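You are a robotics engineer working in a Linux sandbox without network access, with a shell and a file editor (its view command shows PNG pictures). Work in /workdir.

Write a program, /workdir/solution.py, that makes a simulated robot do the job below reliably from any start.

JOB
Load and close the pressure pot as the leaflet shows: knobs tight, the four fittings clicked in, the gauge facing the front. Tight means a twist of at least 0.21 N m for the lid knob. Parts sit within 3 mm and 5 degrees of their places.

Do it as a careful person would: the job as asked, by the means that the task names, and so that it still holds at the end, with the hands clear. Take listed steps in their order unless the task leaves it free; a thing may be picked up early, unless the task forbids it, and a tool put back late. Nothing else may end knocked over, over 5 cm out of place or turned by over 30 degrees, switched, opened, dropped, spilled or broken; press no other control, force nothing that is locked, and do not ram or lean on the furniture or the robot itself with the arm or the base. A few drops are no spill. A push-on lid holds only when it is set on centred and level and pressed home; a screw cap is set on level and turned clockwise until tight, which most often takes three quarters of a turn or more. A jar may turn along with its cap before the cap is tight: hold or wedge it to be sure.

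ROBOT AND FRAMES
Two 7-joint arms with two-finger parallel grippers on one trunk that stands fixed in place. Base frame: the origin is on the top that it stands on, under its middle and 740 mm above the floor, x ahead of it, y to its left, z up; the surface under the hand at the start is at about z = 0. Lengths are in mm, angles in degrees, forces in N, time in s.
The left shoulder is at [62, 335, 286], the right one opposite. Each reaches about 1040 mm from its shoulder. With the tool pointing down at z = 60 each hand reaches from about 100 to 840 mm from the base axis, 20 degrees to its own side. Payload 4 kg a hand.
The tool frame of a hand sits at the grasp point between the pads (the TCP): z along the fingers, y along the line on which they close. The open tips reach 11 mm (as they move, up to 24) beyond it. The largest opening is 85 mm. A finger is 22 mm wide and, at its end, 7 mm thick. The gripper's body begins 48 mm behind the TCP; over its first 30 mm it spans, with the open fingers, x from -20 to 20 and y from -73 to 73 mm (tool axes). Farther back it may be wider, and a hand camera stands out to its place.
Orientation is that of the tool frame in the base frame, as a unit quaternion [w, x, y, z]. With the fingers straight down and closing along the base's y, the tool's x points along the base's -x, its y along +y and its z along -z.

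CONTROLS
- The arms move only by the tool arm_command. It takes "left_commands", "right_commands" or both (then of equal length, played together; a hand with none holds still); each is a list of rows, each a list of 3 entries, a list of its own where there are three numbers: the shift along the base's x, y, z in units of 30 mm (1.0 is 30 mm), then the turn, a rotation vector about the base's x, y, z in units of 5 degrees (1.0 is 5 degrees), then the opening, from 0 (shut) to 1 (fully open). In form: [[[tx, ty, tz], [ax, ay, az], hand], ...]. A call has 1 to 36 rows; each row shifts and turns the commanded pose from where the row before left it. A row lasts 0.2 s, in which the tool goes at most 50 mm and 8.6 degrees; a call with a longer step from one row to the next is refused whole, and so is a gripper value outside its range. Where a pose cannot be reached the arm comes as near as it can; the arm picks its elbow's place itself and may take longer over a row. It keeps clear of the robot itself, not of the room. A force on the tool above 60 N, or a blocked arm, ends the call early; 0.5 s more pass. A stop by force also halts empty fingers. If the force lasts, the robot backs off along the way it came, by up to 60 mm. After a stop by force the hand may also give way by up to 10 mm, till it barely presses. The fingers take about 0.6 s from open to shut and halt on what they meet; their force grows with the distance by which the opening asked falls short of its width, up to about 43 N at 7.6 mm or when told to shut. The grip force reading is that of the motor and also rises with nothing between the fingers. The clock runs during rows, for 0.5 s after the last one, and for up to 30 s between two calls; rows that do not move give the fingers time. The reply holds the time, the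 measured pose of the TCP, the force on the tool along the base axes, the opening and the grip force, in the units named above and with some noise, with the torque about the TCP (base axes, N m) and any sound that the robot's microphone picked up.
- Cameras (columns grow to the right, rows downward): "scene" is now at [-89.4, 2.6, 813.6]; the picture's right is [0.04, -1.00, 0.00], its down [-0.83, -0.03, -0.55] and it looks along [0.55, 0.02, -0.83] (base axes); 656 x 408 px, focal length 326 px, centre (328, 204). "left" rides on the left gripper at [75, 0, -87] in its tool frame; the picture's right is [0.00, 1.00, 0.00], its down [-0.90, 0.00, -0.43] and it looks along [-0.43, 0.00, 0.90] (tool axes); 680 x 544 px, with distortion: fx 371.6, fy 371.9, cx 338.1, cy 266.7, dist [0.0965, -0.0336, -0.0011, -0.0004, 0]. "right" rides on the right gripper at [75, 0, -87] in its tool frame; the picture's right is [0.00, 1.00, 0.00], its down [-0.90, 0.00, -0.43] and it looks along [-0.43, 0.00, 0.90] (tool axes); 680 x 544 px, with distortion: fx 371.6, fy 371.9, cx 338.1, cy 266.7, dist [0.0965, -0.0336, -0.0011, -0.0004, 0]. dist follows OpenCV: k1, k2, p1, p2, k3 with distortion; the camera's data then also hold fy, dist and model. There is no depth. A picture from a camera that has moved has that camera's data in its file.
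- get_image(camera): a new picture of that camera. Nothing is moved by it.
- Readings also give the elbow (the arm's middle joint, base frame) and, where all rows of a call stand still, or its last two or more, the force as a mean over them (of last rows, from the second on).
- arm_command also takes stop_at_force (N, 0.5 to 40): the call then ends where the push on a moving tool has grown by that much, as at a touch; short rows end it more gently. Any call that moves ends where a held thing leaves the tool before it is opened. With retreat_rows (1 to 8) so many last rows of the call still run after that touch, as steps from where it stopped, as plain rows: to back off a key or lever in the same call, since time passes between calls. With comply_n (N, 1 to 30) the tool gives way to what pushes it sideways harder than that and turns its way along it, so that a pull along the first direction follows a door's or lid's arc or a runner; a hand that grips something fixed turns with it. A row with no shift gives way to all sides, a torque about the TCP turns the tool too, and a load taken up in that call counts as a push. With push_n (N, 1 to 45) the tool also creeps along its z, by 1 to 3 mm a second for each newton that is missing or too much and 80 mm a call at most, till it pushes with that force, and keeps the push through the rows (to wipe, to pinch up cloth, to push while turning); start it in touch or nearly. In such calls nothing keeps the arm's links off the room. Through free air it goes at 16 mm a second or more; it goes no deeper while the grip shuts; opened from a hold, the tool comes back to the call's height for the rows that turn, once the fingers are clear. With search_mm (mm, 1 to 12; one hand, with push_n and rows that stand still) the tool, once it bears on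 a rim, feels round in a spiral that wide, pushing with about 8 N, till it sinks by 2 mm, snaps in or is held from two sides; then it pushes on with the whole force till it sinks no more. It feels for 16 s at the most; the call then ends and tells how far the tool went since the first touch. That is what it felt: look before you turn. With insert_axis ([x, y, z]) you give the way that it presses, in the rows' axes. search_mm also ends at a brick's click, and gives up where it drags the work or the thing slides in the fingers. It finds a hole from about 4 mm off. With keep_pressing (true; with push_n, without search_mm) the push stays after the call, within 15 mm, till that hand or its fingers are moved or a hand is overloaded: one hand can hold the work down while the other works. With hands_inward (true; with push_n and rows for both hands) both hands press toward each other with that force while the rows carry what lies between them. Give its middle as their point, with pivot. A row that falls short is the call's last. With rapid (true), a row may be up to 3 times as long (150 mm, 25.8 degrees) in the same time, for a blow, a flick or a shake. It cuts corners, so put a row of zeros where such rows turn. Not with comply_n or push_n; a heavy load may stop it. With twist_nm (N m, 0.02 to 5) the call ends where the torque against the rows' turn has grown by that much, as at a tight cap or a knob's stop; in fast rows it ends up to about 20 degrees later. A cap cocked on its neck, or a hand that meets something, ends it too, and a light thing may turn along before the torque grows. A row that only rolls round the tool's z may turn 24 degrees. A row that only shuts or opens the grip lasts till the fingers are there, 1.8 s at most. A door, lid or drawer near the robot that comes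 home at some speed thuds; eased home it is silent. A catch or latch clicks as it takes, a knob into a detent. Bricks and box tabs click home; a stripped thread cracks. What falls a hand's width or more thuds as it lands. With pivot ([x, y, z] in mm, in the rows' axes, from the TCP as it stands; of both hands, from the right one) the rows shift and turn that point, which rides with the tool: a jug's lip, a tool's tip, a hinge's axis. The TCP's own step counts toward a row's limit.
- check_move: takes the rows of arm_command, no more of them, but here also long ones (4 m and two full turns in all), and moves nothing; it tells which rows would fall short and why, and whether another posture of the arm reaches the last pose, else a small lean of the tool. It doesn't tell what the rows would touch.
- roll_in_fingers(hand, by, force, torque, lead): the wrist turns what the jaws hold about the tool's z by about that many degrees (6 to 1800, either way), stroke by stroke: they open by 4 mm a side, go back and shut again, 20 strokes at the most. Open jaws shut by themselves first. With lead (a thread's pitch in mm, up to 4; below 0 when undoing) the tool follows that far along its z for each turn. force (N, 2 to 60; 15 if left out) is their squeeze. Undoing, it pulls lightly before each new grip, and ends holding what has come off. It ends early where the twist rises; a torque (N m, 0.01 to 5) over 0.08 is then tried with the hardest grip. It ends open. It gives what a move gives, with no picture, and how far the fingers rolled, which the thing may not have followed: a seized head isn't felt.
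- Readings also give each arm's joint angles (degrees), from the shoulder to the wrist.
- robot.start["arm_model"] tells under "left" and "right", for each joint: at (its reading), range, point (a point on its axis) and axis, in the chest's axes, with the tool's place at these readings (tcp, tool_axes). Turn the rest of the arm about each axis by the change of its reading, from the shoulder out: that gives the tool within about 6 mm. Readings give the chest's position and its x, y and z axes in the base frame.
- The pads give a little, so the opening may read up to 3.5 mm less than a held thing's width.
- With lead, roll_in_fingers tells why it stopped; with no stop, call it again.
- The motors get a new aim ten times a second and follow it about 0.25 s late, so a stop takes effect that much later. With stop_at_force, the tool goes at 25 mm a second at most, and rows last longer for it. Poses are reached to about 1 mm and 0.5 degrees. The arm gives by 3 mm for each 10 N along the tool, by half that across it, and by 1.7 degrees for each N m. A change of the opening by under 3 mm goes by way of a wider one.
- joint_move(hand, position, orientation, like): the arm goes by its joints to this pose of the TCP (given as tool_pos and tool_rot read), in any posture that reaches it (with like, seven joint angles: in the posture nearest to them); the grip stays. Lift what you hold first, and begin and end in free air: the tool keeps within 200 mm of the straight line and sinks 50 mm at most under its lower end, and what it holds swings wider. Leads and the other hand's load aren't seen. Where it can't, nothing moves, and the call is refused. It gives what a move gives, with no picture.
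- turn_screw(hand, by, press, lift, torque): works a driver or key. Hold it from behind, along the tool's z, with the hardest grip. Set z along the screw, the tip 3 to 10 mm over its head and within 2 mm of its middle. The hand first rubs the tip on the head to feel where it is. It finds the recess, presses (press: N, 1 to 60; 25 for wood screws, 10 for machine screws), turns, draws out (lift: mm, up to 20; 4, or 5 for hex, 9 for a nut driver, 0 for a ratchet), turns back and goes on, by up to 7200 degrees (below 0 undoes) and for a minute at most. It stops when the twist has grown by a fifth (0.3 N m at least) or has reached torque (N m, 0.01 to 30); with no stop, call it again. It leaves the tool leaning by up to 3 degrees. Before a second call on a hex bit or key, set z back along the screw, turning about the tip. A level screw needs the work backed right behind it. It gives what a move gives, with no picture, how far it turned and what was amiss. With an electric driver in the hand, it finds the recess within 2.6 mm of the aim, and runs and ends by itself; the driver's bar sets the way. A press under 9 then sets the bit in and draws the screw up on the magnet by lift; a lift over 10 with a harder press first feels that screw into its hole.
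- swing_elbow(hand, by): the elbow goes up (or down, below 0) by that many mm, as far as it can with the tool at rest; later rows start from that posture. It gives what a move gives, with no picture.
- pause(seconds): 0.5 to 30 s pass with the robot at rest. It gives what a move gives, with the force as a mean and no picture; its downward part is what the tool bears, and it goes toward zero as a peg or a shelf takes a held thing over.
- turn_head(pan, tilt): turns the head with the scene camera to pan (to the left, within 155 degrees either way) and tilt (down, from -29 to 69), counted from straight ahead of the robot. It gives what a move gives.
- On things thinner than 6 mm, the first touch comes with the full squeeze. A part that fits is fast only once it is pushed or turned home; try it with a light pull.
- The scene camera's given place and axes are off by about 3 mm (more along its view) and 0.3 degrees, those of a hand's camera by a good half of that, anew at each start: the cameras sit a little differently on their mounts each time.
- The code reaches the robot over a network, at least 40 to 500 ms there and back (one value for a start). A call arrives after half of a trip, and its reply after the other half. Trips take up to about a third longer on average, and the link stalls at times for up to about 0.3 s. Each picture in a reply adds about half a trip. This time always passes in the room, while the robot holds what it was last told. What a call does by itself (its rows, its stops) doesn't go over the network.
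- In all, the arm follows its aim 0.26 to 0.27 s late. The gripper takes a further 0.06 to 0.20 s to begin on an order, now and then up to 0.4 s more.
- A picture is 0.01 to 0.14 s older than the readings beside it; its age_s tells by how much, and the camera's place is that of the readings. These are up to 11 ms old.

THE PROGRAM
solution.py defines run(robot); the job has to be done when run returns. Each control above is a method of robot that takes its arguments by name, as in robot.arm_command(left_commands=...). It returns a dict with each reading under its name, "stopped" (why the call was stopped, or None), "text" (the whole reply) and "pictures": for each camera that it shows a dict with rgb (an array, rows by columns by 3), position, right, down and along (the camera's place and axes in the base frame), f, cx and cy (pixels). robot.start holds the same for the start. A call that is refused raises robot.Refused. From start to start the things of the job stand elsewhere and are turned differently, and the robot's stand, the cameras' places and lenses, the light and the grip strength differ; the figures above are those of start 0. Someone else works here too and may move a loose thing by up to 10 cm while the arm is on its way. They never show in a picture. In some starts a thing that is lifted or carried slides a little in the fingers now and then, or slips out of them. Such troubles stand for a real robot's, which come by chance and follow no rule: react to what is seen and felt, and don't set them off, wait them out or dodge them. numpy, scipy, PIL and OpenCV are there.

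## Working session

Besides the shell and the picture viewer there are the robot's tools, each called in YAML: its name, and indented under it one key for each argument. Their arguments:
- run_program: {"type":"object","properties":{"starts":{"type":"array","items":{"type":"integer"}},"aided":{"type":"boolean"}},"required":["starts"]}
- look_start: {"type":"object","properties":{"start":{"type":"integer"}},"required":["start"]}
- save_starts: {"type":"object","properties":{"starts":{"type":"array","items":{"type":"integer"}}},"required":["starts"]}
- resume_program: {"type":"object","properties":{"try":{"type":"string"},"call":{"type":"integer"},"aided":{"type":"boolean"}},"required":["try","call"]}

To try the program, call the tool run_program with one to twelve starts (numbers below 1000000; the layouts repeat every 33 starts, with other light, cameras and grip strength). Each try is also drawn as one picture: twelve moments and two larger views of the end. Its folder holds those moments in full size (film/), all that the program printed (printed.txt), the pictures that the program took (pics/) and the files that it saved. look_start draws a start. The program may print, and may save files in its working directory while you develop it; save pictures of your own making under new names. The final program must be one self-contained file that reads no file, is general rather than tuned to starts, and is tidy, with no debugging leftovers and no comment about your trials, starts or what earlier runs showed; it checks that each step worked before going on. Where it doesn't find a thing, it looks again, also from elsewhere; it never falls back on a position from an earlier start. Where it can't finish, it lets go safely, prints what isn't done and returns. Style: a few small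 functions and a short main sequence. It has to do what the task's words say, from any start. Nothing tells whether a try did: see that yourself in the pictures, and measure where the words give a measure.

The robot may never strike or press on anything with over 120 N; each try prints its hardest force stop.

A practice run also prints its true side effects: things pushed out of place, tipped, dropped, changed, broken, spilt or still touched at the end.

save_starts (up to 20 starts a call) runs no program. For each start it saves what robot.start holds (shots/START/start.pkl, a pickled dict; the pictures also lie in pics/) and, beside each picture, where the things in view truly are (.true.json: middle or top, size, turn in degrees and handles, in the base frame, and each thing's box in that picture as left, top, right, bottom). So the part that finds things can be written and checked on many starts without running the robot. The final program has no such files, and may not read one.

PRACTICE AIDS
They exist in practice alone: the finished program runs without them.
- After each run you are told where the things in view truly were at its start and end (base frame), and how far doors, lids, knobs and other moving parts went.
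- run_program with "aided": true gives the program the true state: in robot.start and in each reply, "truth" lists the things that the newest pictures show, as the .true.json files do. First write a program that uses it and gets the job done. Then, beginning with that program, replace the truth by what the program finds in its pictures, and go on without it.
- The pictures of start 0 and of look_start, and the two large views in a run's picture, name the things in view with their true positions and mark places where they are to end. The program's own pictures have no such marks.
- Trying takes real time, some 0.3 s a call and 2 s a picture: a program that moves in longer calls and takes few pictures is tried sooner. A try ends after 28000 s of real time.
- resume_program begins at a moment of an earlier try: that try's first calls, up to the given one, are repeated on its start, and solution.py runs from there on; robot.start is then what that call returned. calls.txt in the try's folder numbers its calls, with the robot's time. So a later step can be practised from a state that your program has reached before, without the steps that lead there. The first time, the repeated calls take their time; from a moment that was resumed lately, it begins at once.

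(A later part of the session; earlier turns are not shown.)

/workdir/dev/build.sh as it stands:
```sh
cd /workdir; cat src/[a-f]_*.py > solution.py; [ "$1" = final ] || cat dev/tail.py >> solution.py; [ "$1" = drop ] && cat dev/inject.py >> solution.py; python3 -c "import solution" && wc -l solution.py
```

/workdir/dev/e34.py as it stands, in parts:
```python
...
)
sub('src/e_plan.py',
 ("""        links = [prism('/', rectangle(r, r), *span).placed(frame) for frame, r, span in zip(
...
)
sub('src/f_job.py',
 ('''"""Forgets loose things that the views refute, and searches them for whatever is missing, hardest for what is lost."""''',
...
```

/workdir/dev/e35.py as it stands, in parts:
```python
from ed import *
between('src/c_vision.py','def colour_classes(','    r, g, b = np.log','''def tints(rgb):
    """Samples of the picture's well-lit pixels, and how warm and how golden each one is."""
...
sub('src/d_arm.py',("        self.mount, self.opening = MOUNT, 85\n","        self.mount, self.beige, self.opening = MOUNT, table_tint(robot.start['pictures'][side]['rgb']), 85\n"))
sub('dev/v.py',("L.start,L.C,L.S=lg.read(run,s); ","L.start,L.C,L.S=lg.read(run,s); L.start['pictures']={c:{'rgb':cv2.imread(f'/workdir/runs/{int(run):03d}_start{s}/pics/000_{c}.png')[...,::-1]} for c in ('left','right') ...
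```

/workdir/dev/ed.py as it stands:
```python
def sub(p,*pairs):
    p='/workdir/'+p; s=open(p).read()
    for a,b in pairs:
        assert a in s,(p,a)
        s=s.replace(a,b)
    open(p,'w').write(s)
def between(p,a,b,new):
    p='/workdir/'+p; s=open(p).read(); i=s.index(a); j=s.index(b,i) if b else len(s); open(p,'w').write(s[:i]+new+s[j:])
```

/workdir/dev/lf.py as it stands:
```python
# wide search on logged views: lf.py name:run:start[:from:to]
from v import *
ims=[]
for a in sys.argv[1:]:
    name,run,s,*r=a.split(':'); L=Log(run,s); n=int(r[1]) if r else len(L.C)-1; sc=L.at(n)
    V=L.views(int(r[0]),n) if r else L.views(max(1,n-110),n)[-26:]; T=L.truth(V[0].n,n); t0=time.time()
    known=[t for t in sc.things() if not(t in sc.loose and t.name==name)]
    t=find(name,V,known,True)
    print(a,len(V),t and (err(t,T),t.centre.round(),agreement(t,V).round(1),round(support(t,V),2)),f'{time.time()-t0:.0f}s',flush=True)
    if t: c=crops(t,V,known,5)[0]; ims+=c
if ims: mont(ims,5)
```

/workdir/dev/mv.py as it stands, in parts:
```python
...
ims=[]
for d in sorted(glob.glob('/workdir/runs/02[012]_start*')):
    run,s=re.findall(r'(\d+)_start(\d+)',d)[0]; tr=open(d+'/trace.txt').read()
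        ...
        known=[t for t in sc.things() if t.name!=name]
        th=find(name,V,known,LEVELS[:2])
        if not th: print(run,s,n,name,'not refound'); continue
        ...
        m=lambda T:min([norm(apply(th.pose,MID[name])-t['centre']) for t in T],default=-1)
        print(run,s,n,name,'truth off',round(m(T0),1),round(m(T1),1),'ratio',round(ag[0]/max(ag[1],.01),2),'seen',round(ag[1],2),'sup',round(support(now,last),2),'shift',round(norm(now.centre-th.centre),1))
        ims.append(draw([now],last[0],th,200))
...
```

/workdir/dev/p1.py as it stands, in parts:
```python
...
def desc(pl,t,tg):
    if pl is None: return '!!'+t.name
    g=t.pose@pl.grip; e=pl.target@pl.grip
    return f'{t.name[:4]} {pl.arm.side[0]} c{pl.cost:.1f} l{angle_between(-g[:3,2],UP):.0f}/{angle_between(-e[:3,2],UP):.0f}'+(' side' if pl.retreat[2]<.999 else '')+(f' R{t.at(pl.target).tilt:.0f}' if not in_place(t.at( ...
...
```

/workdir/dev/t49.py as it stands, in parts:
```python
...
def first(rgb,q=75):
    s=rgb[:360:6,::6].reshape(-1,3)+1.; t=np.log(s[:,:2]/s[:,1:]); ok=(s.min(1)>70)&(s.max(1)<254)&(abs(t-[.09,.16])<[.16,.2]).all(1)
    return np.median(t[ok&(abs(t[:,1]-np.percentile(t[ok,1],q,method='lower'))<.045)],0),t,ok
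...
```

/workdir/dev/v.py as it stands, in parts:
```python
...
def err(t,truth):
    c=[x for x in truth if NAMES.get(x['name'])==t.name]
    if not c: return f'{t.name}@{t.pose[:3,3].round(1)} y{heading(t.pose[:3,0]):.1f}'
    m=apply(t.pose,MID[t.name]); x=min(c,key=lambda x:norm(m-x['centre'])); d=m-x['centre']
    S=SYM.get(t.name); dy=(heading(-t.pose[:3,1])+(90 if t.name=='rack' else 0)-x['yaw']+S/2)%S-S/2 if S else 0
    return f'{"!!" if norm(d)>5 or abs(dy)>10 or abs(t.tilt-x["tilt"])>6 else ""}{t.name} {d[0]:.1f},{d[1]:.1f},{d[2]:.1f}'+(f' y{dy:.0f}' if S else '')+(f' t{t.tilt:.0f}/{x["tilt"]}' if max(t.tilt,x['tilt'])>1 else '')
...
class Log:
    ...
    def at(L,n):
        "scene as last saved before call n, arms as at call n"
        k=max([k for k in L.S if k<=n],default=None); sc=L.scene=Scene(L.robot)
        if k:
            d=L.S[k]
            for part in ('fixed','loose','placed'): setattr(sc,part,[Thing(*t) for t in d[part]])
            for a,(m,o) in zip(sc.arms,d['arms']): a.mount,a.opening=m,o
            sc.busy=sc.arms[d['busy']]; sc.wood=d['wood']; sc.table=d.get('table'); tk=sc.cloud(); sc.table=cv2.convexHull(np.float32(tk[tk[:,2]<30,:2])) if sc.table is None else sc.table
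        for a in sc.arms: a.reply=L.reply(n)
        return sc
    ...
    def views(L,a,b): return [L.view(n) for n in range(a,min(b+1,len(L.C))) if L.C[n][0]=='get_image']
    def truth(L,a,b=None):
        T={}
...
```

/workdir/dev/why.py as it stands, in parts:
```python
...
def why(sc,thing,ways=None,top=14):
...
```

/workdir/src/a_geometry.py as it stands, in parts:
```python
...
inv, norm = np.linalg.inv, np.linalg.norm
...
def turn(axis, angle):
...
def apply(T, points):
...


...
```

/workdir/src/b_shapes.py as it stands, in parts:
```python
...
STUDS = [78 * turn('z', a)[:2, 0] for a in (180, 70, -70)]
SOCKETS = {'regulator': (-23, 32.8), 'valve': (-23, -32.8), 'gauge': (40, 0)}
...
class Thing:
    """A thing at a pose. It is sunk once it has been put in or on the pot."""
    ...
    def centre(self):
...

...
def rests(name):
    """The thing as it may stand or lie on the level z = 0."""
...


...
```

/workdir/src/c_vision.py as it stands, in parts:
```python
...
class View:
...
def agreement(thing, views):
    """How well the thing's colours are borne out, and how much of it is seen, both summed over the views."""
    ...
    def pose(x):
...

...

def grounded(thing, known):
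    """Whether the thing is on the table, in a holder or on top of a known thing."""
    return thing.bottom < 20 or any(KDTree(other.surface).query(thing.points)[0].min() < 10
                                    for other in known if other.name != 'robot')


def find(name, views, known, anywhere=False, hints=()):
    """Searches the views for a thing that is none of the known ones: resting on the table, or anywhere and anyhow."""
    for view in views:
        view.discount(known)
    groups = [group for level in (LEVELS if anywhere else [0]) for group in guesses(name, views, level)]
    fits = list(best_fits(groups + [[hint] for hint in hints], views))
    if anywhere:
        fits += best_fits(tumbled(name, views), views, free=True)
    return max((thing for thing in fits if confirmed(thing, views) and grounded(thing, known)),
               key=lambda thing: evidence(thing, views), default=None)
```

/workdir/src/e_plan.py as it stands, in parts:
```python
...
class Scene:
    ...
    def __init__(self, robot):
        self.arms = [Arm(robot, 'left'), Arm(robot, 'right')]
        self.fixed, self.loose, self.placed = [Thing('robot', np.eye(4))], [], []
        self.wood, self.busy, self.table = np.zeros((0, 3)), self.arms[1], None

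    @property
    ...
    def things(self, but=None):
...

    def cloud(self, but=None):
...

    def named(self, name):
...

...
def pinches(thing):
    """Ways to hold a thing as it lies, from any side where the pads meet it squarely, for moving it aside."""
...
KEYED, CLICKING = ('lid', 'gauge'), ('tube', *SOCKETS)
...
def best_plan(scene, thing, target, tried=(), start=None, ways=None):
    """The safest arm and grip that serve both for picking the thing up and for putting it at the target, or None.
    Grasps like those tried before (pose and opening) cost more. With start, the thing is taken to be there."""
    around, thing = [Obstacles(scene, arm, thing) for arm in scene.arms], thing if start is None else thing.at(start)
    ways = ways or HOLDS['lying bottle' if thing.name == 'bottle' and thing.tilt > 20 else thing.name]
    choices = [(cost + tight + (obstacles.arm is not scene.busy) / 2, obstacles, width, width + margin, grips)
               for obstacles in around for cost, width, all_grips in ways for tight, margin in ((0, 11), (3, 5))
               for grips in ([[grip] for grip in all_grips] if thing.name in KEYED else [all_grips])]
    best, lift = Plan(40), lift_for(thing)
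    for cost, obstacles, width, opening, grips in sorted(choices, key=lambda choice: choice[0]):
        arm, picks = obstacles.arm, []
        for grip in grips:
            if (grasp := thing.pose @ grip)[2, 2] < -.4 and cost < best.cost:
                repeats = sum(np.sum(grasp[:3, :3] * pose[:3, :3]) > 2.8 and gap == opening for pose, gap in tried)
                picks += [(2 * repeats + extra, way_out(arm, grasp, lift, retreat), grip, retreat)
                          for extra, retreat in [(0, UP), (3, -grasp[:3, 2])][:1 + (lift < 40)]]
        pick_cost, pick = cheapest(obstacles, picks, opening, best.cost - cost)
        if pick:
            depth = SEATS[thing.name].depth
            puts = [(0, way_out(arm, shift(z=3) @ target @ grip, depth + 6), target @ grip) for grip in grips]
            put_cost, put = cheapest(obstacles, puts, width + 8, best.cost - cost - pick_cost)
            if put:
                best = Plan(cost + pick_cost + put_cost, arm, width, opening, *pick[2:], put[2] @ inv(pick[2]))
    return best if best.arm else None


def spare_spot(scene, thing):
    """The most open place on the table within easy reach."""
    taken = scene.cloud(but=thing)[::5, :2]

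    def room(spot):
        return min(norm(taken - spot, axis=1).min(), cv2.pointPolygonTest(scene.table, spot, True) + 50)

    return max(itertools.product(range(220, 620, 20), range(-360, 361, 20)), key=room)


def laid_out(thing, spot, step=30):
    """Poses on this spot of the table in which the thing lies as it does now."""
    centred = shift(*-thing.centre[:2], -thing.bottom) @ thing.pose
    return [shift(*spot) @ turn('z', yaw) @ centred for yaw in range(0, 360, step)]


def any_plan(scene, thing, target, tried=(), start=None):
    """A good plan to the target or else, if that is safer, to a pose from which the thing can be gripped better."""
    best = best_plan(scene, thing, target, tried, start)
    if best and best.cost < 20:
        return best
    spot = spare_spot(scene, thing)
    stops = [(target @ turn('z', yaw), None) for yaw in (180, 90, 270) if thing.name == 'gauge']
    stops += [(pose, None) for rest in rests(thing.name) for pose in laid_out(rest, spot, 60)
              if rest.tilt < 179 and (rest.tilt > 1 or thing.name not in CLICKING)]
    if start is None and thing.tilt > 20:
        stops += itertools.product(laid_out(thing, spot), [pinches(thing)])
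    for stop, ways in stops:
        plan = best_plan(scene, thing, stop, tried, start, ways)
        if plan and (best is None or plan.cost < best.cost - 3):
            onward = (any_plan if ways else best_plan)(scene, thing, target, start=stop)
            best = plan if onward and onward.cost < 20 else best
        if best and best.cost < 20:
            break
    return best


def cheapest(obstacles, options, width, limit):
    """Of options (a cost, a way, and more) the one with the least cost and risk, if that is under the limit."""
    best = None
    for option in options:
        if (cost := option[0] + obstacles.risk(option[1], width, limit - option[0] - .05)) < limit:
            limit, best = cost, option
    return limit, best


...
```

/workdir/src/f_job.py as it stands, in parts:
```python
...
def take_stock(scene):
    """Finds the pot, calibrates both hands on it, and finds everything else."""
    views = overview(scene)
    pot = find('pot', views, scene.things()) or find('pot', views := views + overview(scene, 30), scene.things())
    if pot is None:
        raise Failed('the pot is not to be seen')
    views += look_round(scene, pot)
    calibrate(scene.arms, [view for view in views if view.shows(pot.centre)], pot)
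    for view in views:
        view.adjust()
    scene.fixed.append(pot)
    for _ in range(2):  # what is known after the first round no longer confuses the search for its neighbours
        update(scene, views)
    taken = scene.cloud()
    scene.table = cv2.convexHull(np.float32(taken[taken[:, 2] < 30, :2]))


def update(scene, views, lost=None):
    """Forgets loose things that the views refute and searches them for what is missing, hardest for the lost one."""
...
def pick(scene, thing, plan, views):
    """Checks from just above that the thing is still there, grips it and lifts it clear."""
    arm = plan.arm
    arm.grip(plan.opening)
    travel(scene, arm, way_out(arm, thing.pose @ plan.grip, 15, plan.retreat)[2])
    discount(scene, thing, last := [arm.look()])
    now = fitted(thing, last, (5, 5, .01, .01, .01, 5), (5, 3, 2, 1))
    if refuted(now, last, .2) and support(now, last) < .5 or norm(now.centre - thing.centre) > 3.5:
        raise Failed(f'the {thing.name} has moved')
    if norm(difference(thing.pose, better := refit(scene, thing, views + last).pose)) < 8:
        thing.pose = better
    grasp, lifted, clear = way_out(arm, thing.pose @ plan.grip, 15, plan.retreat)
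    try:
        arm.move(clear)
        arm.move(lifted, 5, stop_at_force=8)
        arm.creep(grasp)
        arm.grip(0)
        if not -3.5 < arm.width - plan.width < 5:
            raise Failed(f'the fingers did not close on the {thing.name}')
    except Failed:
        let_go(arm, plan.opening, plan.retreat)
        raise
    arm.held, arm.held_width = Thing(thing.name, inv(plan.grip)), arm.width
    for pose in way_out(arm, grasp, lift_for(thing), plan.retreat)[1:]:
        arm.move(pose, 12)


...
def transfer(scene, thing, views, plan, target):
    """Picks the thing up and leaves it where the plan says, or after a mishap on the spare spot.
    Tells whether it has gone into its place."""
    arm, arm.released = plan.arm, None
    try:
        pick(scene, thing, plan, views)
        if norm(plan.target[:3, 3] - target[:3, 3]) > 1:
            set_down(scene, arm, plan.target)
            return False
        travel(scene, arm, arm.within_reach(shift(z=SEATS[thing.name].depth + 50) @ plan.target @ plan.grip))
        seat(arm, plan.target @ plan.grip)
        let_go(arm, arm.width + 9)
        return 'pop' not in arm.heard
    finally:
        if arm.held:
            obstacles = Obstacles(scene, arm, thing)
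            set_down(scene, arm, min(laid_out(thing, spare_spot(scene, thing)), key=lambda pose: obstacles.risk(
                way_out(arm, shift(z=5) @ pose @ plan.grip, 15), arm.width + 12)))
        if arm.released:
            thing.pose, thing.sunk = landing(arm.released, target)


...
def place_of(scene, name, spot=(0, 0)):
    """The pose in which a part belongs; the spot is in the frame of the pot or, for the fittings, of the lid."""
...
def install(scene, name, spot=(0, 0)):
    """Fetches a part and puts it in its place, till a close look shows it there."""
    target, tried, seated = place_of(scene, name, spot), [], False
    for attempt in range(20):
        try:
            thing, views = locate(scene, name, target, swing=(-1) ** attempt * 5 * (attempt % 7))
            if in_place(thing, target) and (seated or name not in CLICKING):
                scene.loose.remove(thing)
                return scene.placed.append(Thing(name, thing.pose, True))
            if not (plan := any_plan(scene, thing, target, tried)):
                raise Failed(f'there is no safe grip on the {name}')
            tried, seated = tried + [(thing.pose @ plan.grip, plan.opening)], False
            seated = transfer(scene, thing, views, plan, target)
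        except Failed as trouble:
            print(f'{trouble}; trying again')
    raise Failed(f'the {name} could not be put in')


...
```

```bash
cd /workdir/dev; cat > e36.py <<'EOF'
from ed import *
between('src/c_vision.py','def grounded(','def find(','''def possible(thing, known):
    """Whether the thing is on the table, in a holder or on a known thing, and does not go through the lid."""
    body = np.vstack([solid.points for solid in Thing(thing.name, thing.pose, sunk=True).solids])
    for lid in (other for other in known if other.name == 'lid'):
        x, y, z = apply(inv(lid.pose) @ thing.pose, body).T
        if np.any((np.hypot(x, y) < 64) & (z < 4) & (z > -45)):
            return False
    return thing.bottom < 20 or any(KDTree(other.surface).query(thing.points)[0].min() < 10
                                    for other in known if other.name != 'robot')


''')
sub('src/c_vision.py',("grounded(thing, known))","possible(thing, known))"))
sub('src/e_plan.py',("> 2.8 and gap == opening for pose, gap in tried)","> 2.8 for pose in alike)"),
 ("        arm, picks = obstacles.arm, []\n","        arm, picks, alike = obstacles.arm, [], [pose for pose, gap in tried if abs(gap - opening) < 3]\n"))
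EOF
python3 e36.py; sed -i "s/02\[012\]_start/02[23]_start/; s/find(name,V,known,LEVELS\[:2\])/find(name,V,known)/; s/'shift',round(norm(now.centre-th.centre),1))/'shift',round(norm(now.centre-th.centre),1),'before',agreement(th,last).round(2),round(support(th,last),2))/" mv.py; export OMP_NUM_THREADS=1; (python3 mv.py > o1.txt 2>&1 & python3 lf.py regulator:23:45:681:688 regulator:23:45:697:700 regulator:23:45:710:713 > o2.txt 2>&1; wait); cat o1.txt o2.txt; grep -n -B3 -A8 "regulator slipped" ../runs/022_start42/trace.txt | cut -c1-160 | head -30
```

```text
022 39 510 knob truth off 0.4 0.4 ratio 0.2 seen 1.0 sup 0.81 shift 1.8 before [0.2 1. ] 0.74
022 39 522 knob truth off 0.9 0.9 ratio 0.16 seen 1.0 sup 0.8 shift 2.3 before [0.2 1. ] 0.58
022 39 638 tube truth off 0.5 0.5 ratio -0.25 seen 0.5 sup 0.83 shift 0.6 before [-0.1  0.5] 0.84
022 39 659 tube not refound
022 40 305 knob truth off 1.1 1.1 ratio 0.88 seen 1.0 sup 0.89 shift 1.4 before [0.9 1. ] 0.73
022 44 631 tube not refound
022 44 651 tube truth off 10.7 10.7 ratio -0.12 seen 0.7 sup 0.75 shift 1.5 before [-0.1  0.6] 0.65
023 50 102 bottle truth off 1.5 1.5 ratio 0.46 seen 0.63 sup 0.41 shift 4.1 before [0.4 0.6] 0.25
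023 50 117 bottle truth off 4.3 4.3 ratio 0.57 seen 0.53 sup 0.41 shift 1.0 before [0.3 0.5] 0.34
023 50 132 bottle truth off 1.4 1.4 ratio 0.61 seen 0.54 sup 0.42 shift 4.2 before [0.4 0.6] 0.34
023 50 147 bottle truth off 4.3 4.3 ratio 0.57 seen 0.53 sup 0.37 shift 0.9 before [0.3 0.6] 0.33
023 50 162 bottle truth off 1.5 1.5 ratio 0.61 seen 0.53 sup 0.43 shift 4.5 before [0.4 0.6] 0.3
023 50 177 bottle truth off 4.4 4.4 ratio 0.52 seen 0.55 sup 0.41 shift 0.7 before [0.3 0.5] 0.32
023 50 192 bottle truth off 4.3 4.3 ratio 0.57 seen 0.51 sup 0.44 shift 1.0 before [0.3 0.5] 0.38
023 50 207 bottle truth off 4.1 4.1 ratio 0.53 seen 0.54 sup 0.39 shift 1.0 before [0.3 0.6] 0.31
023 50 222 bottle truth off 3.9 3.9 ratio 0.5 seen 0.56 sup 0.33 shift 1.4 before [0.3 0.6] 0.24
023 50 237 bottle truth off 4.4 4.4 ratio 0.5 seen 0.55 sup 0.36 shift 0.8 before [0.3 0.5] 0.29
023 50 252 bottle truth off 1.0 1.0 ratio 0.62 seen 0.53 sup 0.46 shift 4.9 before [0.4 0.6] 0.35
023 54 57 bottle truth off 0.7 0.7 ratio 0.89 seen 0.9 sup 0.72 shift 0.1 before [0.8 0.9] 0.71
regulator:23:45:681:688 4 ('regulator -0.1,-0.9,0.1 t88/86', array([433.,  11., 156.]), array([2.3, 2.4]), np.float64(0.93)) 13s
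regulator:23:45:697:700 2 ('regulator -0.0,-0.6,1.6 t88/86', array([429.,   7., 157.]), array([1.1, 1.2]), np.float64(0.95)) 7s
regulator:23:45:710:713 2 ('regulator -0.4,-1.0,1.0 t88/86', array([429.,   7., 156.]), array([1.1, 1.1]), np.float64(0.98)) 7s
80-[397 t1063] located regulator@[ 565 -285   26] t0/0 err[ 0.  -0.2 -0. ] [0.89 2.0 0.88]
81-[397 t1063] plan right c1.1 w25.6 lean 0/0  [397.   3. 145.]
82-[410 t1093] INJECT drop regulator [397.   4. 283.]
83:[413 t1098] FAILED in transfer : the regulator slipped out of the fingers
84-[421 t1125] EXAMINE regulator@[397   3 171] t0/63 err[20.4 39.3 12. ] 4 views -> regulator@[385 -46 150] t0/63 err[ 8.2 -9.7 -8.8]
85-[425 t1150] located regulator@[384 -46 150] t0/63 err[ 7.4 -9.8 -8.6] [0.92 1.2 0.81]
86-[425 t1150] plan right c4.4 w25.6 lean 20/20  [397.   3. 145.]
87-[435 t1177]    arm_command [377.1 -47.9 178. ] f [-1.6 -0.9  2.1] ['stopped in row 1 (right hand): the held thing left the tool']
88-[437 t1181]    arm_command [379.4 -42.7 254.1] f [-1.2 -0.3  0.3] ['stopped in row 7 (right hand): the held thing left the tool']
89:[438 t1182] FAILED in pick : the regulator slipped out of the fingers
90:[438 t1182] FAILED in transfer : the regulator slipped out of the fingers
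91-[446 t1209] EXAMINE regulator@[397   3 171] t0/88 err[21.4 36.3 15. ] 4 views -> regulator@[390 -21 144] t0/88 err[ 13.8  11.5 -11.9]
92-[446 t1209] located regulator@[390 -21 144] t0/88 err[ 13.8  11.5 -11.9] [0.95 2.2 0.80]
93-[446 t1209] plan left c12.5 w25.6 lean 50/50  [397.   3. 145.]
94-[461 t1254] REFUSED joint_move it found no way there; nothing moved [ 12.  17.   0.  96. -52.  78. -70.]
95-[466 t1267] held w 25.8 regulator@[399   4 234] t0/88 err[22.8 36.9 77.6]
96-[471 t1288]    {'push_n': 18} [405.   28.7 184.7] f [-0.4  5.5 12.7] ['the left tool went since the first touch: [3.0, 8.3, -7.6]']
97-[472 t1304]    {'push_n': 18} [399.6  30.3 184.5] f [-1.1  2.5  8.8] ['the left tool went since the first touch: [-5.2, 1.8, -0.2]']
98-[479 t1328]    {'push_n': 18} [407.9  19.7 185.8] f [-0.5  6.7 11.1] ['the left tool went since the first touch: [6.9, 3.9, -1.3]']
```

```bash
cd /workdir/dev; cat > e37.py <<'EOF'
from ed import *
between('src/e_plan.py','def spare_spot(','def laid_out(','''def spare_spots(scene, thing):
    """Open places on the table within easy reach and well apart, the roomiest first."""
    taken = np.vstack([scene.cloud(but=thing), scene.rests])[::5, :2]

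    def room(spot):
        return min(norm(taken - spot, axis=1).min(), cv2.pointPolygonTest(scene.table, spot, True) + 50)

    spots = sorted(itertools.product(range(220, 620, 20), range(-360, 361, 20)), key=room, reverse=True)
    while spots:
        yield spots[0]
        spots = [spot for spot in spots if norm(np.subtract(spot, spots[0])) > 150 and room(spot) > 50]


''')
between('src/e_plan.py','def any_plan(','def cheapest(','''def stopovers(scene, thing, target, anyhow):
    """Poses in which the thing may be left for a better grip; with anyhow, also just as it lies, with ways to hold it."""
    ways = pinches(thing) if anyhow else None
    if thing.name == 'gauge':
        yield from ((target @ turn('z', yaw), None) for yaw in (180, 90, 270))
    for spot in itertools.islice(spare_spots(scene, thing), 3):
        for rest in rests(thing.name):
            if rest.tilt < 179 and (rest.tilt > 1 or thing.name not in CLICKING):
                yield from ((pose, None) for pose in laid_out(rest, spot, 60))
        yield from ((pose, ways) for pose in laid_out(thing, spot) if ways)


def any_plan(scene, thing, target, tried=(), start=None):
    """A good plan to the target or else, if that is safer, to a pose from which the thing can be gripped better."""
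    best = best_plan(scene, thing, target, tried, start)
    for stop, ways in stopovers(scene, thing, target, start is None and thing.tilt > 20):
        if best and best.cost < 20:
            break
        plan = best_plan(scene, thing, stop, tried, start, ways)
        if plan and (best is None or plan.cost < best.cost - 3):
            onward = (any_plan if ways else best_plan)(scene, thing, target, start=stop)
            best = plan if onward and onward.cost < 20 else best
    return best


''')
sub('src/e_plan.py',("        self.wood, self.busy, self.table = np.zeros((0, 3)), self.arms[1], None\n",
"""        self.busy, self.table = self.arms[1], None
        self.wood = self.rests = np.zeros((0, 3))  # the wooden rests: as seen last, and wherever they may be
"""))
sub('src/f_job.py',("laid_out(thing, spare_spot(scene, thing))","laid_out(thing, next(spare_spots(scene, thing)))"),
 ("""    scene.table = cv2.convexHull(np.float32(taken[taken[:, 2] < 30, :2]))
""","""    scene.table = cv2.convexHull(np.float32(taken[taken[:, 2] < 30, :2]))
    scene.rests = np.vstack([scene.wood] + [thing.surface for thing in scene.loose if thing.name in ('lid', 'seal')])
"""),
 ("norm(now.centre - thing.centre) > 3.5","norm(now.centre - thing.centre) > 6"),
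 ("""    for attempt in range(20):
        try:
""","""    for attempt in range(20):
        if attempt - len(tried) > 4:
            break
        try:
"""))
sub('dev/v.py',("sc.wood=d['wood'];","sc.wood=d['wood']; sc.rests=L.S[min(L.S)]['wood'];"))
EOF
python3 e37.py; cat > t53.py <<'EOF'
from why import *
s=int(sys.argv[1]); name,spot={53:('knob',STUDS[2]),51:('knob',STUDS[2]),52:('seal',(0,0)),45:('regulator',SOCKETS['regulator']),47:('gauge',SOCKETS['gauge']),56:('knob',STUDS[2])}[s]
L=Log('023',s); n=len(L.C)-1 if s!=45 else 688; sc=L.at(n); V=L.views(n-40 if s!=45 else 681,n)[-4:]
sc.loose=[t for t in sc.loose if t.name!=name]
t=find(name,V,sc.things(),True); sc.loose.append(t); update(sc,V); print(s,t.centre.round(),t.tilt,err(t,L.truth(n-40,n)),list(spare_spots(sc,t))[:3])
t0=time.time(); tg=place_of(sc,name,spot); pl=any_plan(sc,t,tg); print(desc(pl,t,tg),pl and pl.target[:3,3],round(time.time()-t0))
if not pl: why(sc,t,top=3); P=pinches(t); print('pinches',len(P)); why(sc,t,P,top=5)
EOF
export OMP_NUM_THREADS=1; ( (for s in 53 45 47; do timeout 250 python3 t53.py $s; done) > o1.txt 2>&1 & (for s in 52 51; do timeout 280 python3 t53.py $s; done) > o2.txt 2>&1; wait); cat o1.txt o2.txt
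```

```text
53 [ 508. -195.   10.] 179.9997837659165 knob 0.0,-0.3,-0.5 y-0 t180/180 [(220, 0), (220, -360), (600, 40)]
knob l c4.5 l0/0 R180 [600.  40.  23.] 231
45 [433.  11. 156.] 87.9997851074942 regulator -0.1,-0.9,0.1 t88/86 [(540, 140), (220, -220), (240, 20)]
regu l c7.2 l20/20 R88 [555.9 122.1  11.7] 18
47 [ 279. -176.   12.] 75.7208492937738 !!gauge -1.4,1.2,3.2 y-9 t76/83 [(220, 0), (240, -320), (560, 240)]
!!gauge None 93
-6.4 l 22 44 -46 up ('wood', 0, np.int64(5)) inf [ 59  93   0   0 -12 130  73]
-6.4 l 22 44 -46 side ('wood', 0, np.int64(5)) inf [ 59  93   0   0 -12 130  73]
-6.4 l 22 44 -46 up ('wood', 0, np.int64(1)) inf [  59   93    0    0  -12  130 -107]
pinches 58
-2.3 l 64 40 90 up ('wood', 0, np.int64(0)) inf [ 53  49   0 119  49 -31 166]
-2.3 l 64 40 90 side ('wood', 0, np.int64(0)) inf [ 53  49   0 119  49 -31 166]
-2.3 l 64 40 90 up ('wood', 0, np.int64(4)) 0.1 [ 53  49   0 119  49 -31 -14]
-2.3 l 64 40 90 side ('wood', 0, np.int64(4)) 0.2 [ 53  49   0 119  49 -31 -14]
-2.3 r 64 40 90 up ('wood', 0, np.int64(0)) 0.0 [ 57  50   0 112  25  56  12]
52 [393. 232.  76.] 88.82841345881481 seal 0.5,-0.6,0.5 t89/91 [(300, -260), (540, 260), (440, -200)]
!!seal None 87
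pinches 152
17.2 l 11 60 114 side ('pot', 1, np.int64(0)) inf [ -47   54    0  144  -78   54 -160]
14.7 l 11 40 114 side ('pot', 1, np.int64(2)) inf [-30  34   0 148 -86  40   3]
14.7 l 11 40 114 side ('pot', 1, np.int64(6)) inf [ -30   34    0  148  -86   40 -177]
10.3 l 15 40 39 side ('pot', 1, np.int64(6)) 0.0 [ -1  53   0  85 -24  78 -25]
10.3 l 15 40 39 side ('pot', 1, np.int64(2)) 0.7 [ -1  53   0  85 -24  78 155]
51 [649.  28.  16.] 90.00351501671189 !!knob 0.2,1.0,0.2 y-11 t90/90 [(360, -220), (260, 240), (520, -260)]
!!knob None 67
-3.5 l 36 40 89 side ('rack', 0, np.int64(5)) 0.0 [  8  62   0  72 -52  54 117]
-3.5 l 36 40 89 side ('rack', 0, np.int64(1)) 0.0 [  8  62   0  72 -52  54 -63]
-3.8 l 36 30 89 side ('rack', 0, np.int64(5)) 0.0 [ 13  60   0  70 -39  51 103]
pinches 52
-3.8 l 35 40 89 side ('rack', 0, np.int64(1)) 0.0 [  9  62   0  72 -52  53 -63]
-3.8 l 35 40 89 side ('rack', 0, np.int64(5)) 0.0 [  9  62   0  72 -52  53 117]
-5.6 l 33 20 59 side ('lid', 0, np.int64(12)) 0.0 [ 18  67   0  47 -21  71 -70]
-5.6 l 33 20 59 side ('lid', 0, np.int64(12)) 0.0 [ 18  67   0  47 -21  71 110]
-6.1 l 35 40 89 side ('rack', 0, np.int64(1)) 0.0 [ 10  62   0  71 -53  53 -64]
```

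```bash
cd /workdir/dev; cat > e38.py <<'EOF'
from ed import *
between('src/e_plan.py','def any_plan(','def cheapest(','''def any_plan(scene, thing, target, tried=(), start=None):
    """A good plan to the target or else, if that is safer, to a pose from which the thing can be gripped better.
    As a last resort, one that merely gets it out into the open."""
    best, last_resort = best_plan(scene, thing, target, tried, start), None
    for stop, ways in stopovers(scene, thing, target, start is None and thing.tilt > 20):
        if best and best.cost < 20:
            break
        plan = best_plan(scene, thing, stop, tried, start, ways)
        if plan and (best is None or plan.cost < best.cost - 3):
            onward = (any_plan if ways else best_plan)(scene, thing, target, start=stop)
            if onward and onward.cost < 20:
                best = plan
            elif ways and norm(stop[:2, 3] - thing.pose[:2, 3]) > 100:
                last_resort = last_resort or plan
    return best or last_resort


''')
sub('src/e_plan.py',('''"""Poses in which the thing may be left for a better grip; with anyhow, also just as it lies, with ways to hold it."""''',
'''"""Poses in which the thing may be left for a better grip; with anyhow, also as it lies, with ways to hold it."""'''))
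EOF
python3 e38.py; export OMP_NUM_THREADS=1; cat > t54.py <<'EOF'
from v import *
L=Log('023',48); sc=L.at(114); V=L.views(115,124); t=sc.named('seal'); f=find('seal',V,sc.things(t)); print(err(f,L.truth(115,124)),agreement(f,V))
sc=L.at(50); V=L.views(1,50); sc.loose=[]; update(sc,V); update(sc,V); T=L.truth(1,50); print(len(sc.loose),[err(t,T) for t in sc.loose])
EOF
(timeout 400 python3 t53.py 52 > o1.txt 2>&1 & python3 t54.py > o2.txt 2>&1; wait); cat o1.txt o2.txt; cd ..; awk 'length>120{print FILENAME":"FNR}' src/*.py; bash dev/build.sh
```

```text
52 [393. 232.  76.] 88.82841345881481 seal 0.5,-0.6,0.5 t89/91 [(300, -260), (540, 260), (440, -200)]
seal l c6.2 l40/40 R89 [ 301.3 -256.7   62.9] 98
seal 0.7,-1.4,-0.5 [1.2 2. ]
15 ['leaflet 1.2,-0.8,0.0 y-0', 'lid 0.3,0.5,-0.0 y0', 'seal 0.3,-0.2,-0.5', 'rack 0.0,0.3,-0.5 y0', 'block 0.1,0.3,-0.0 y-0', 'bottle 0.5,0.6,-0.5', 'stand 0.5,1.2,0.0', 'strainer -1.4,1.1,-0.5', 'tube 0.6,0.8,0.0', 'regulator -0.2,0.6,-0.0', 'valve -0.1,0.1,-0.0', 'gauge 0.2,-0.5,-0.3 y1', 'knob -0.3,0.1,-0.5 y1', 'knob -0.7,-0.3,-0.5 y0', 'knob -0.2,0.6,-0.5 y-0']
1525 solution.py
```

```bash
cd /workdir && cp -r src src_v24
```

```text
(no output)
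```

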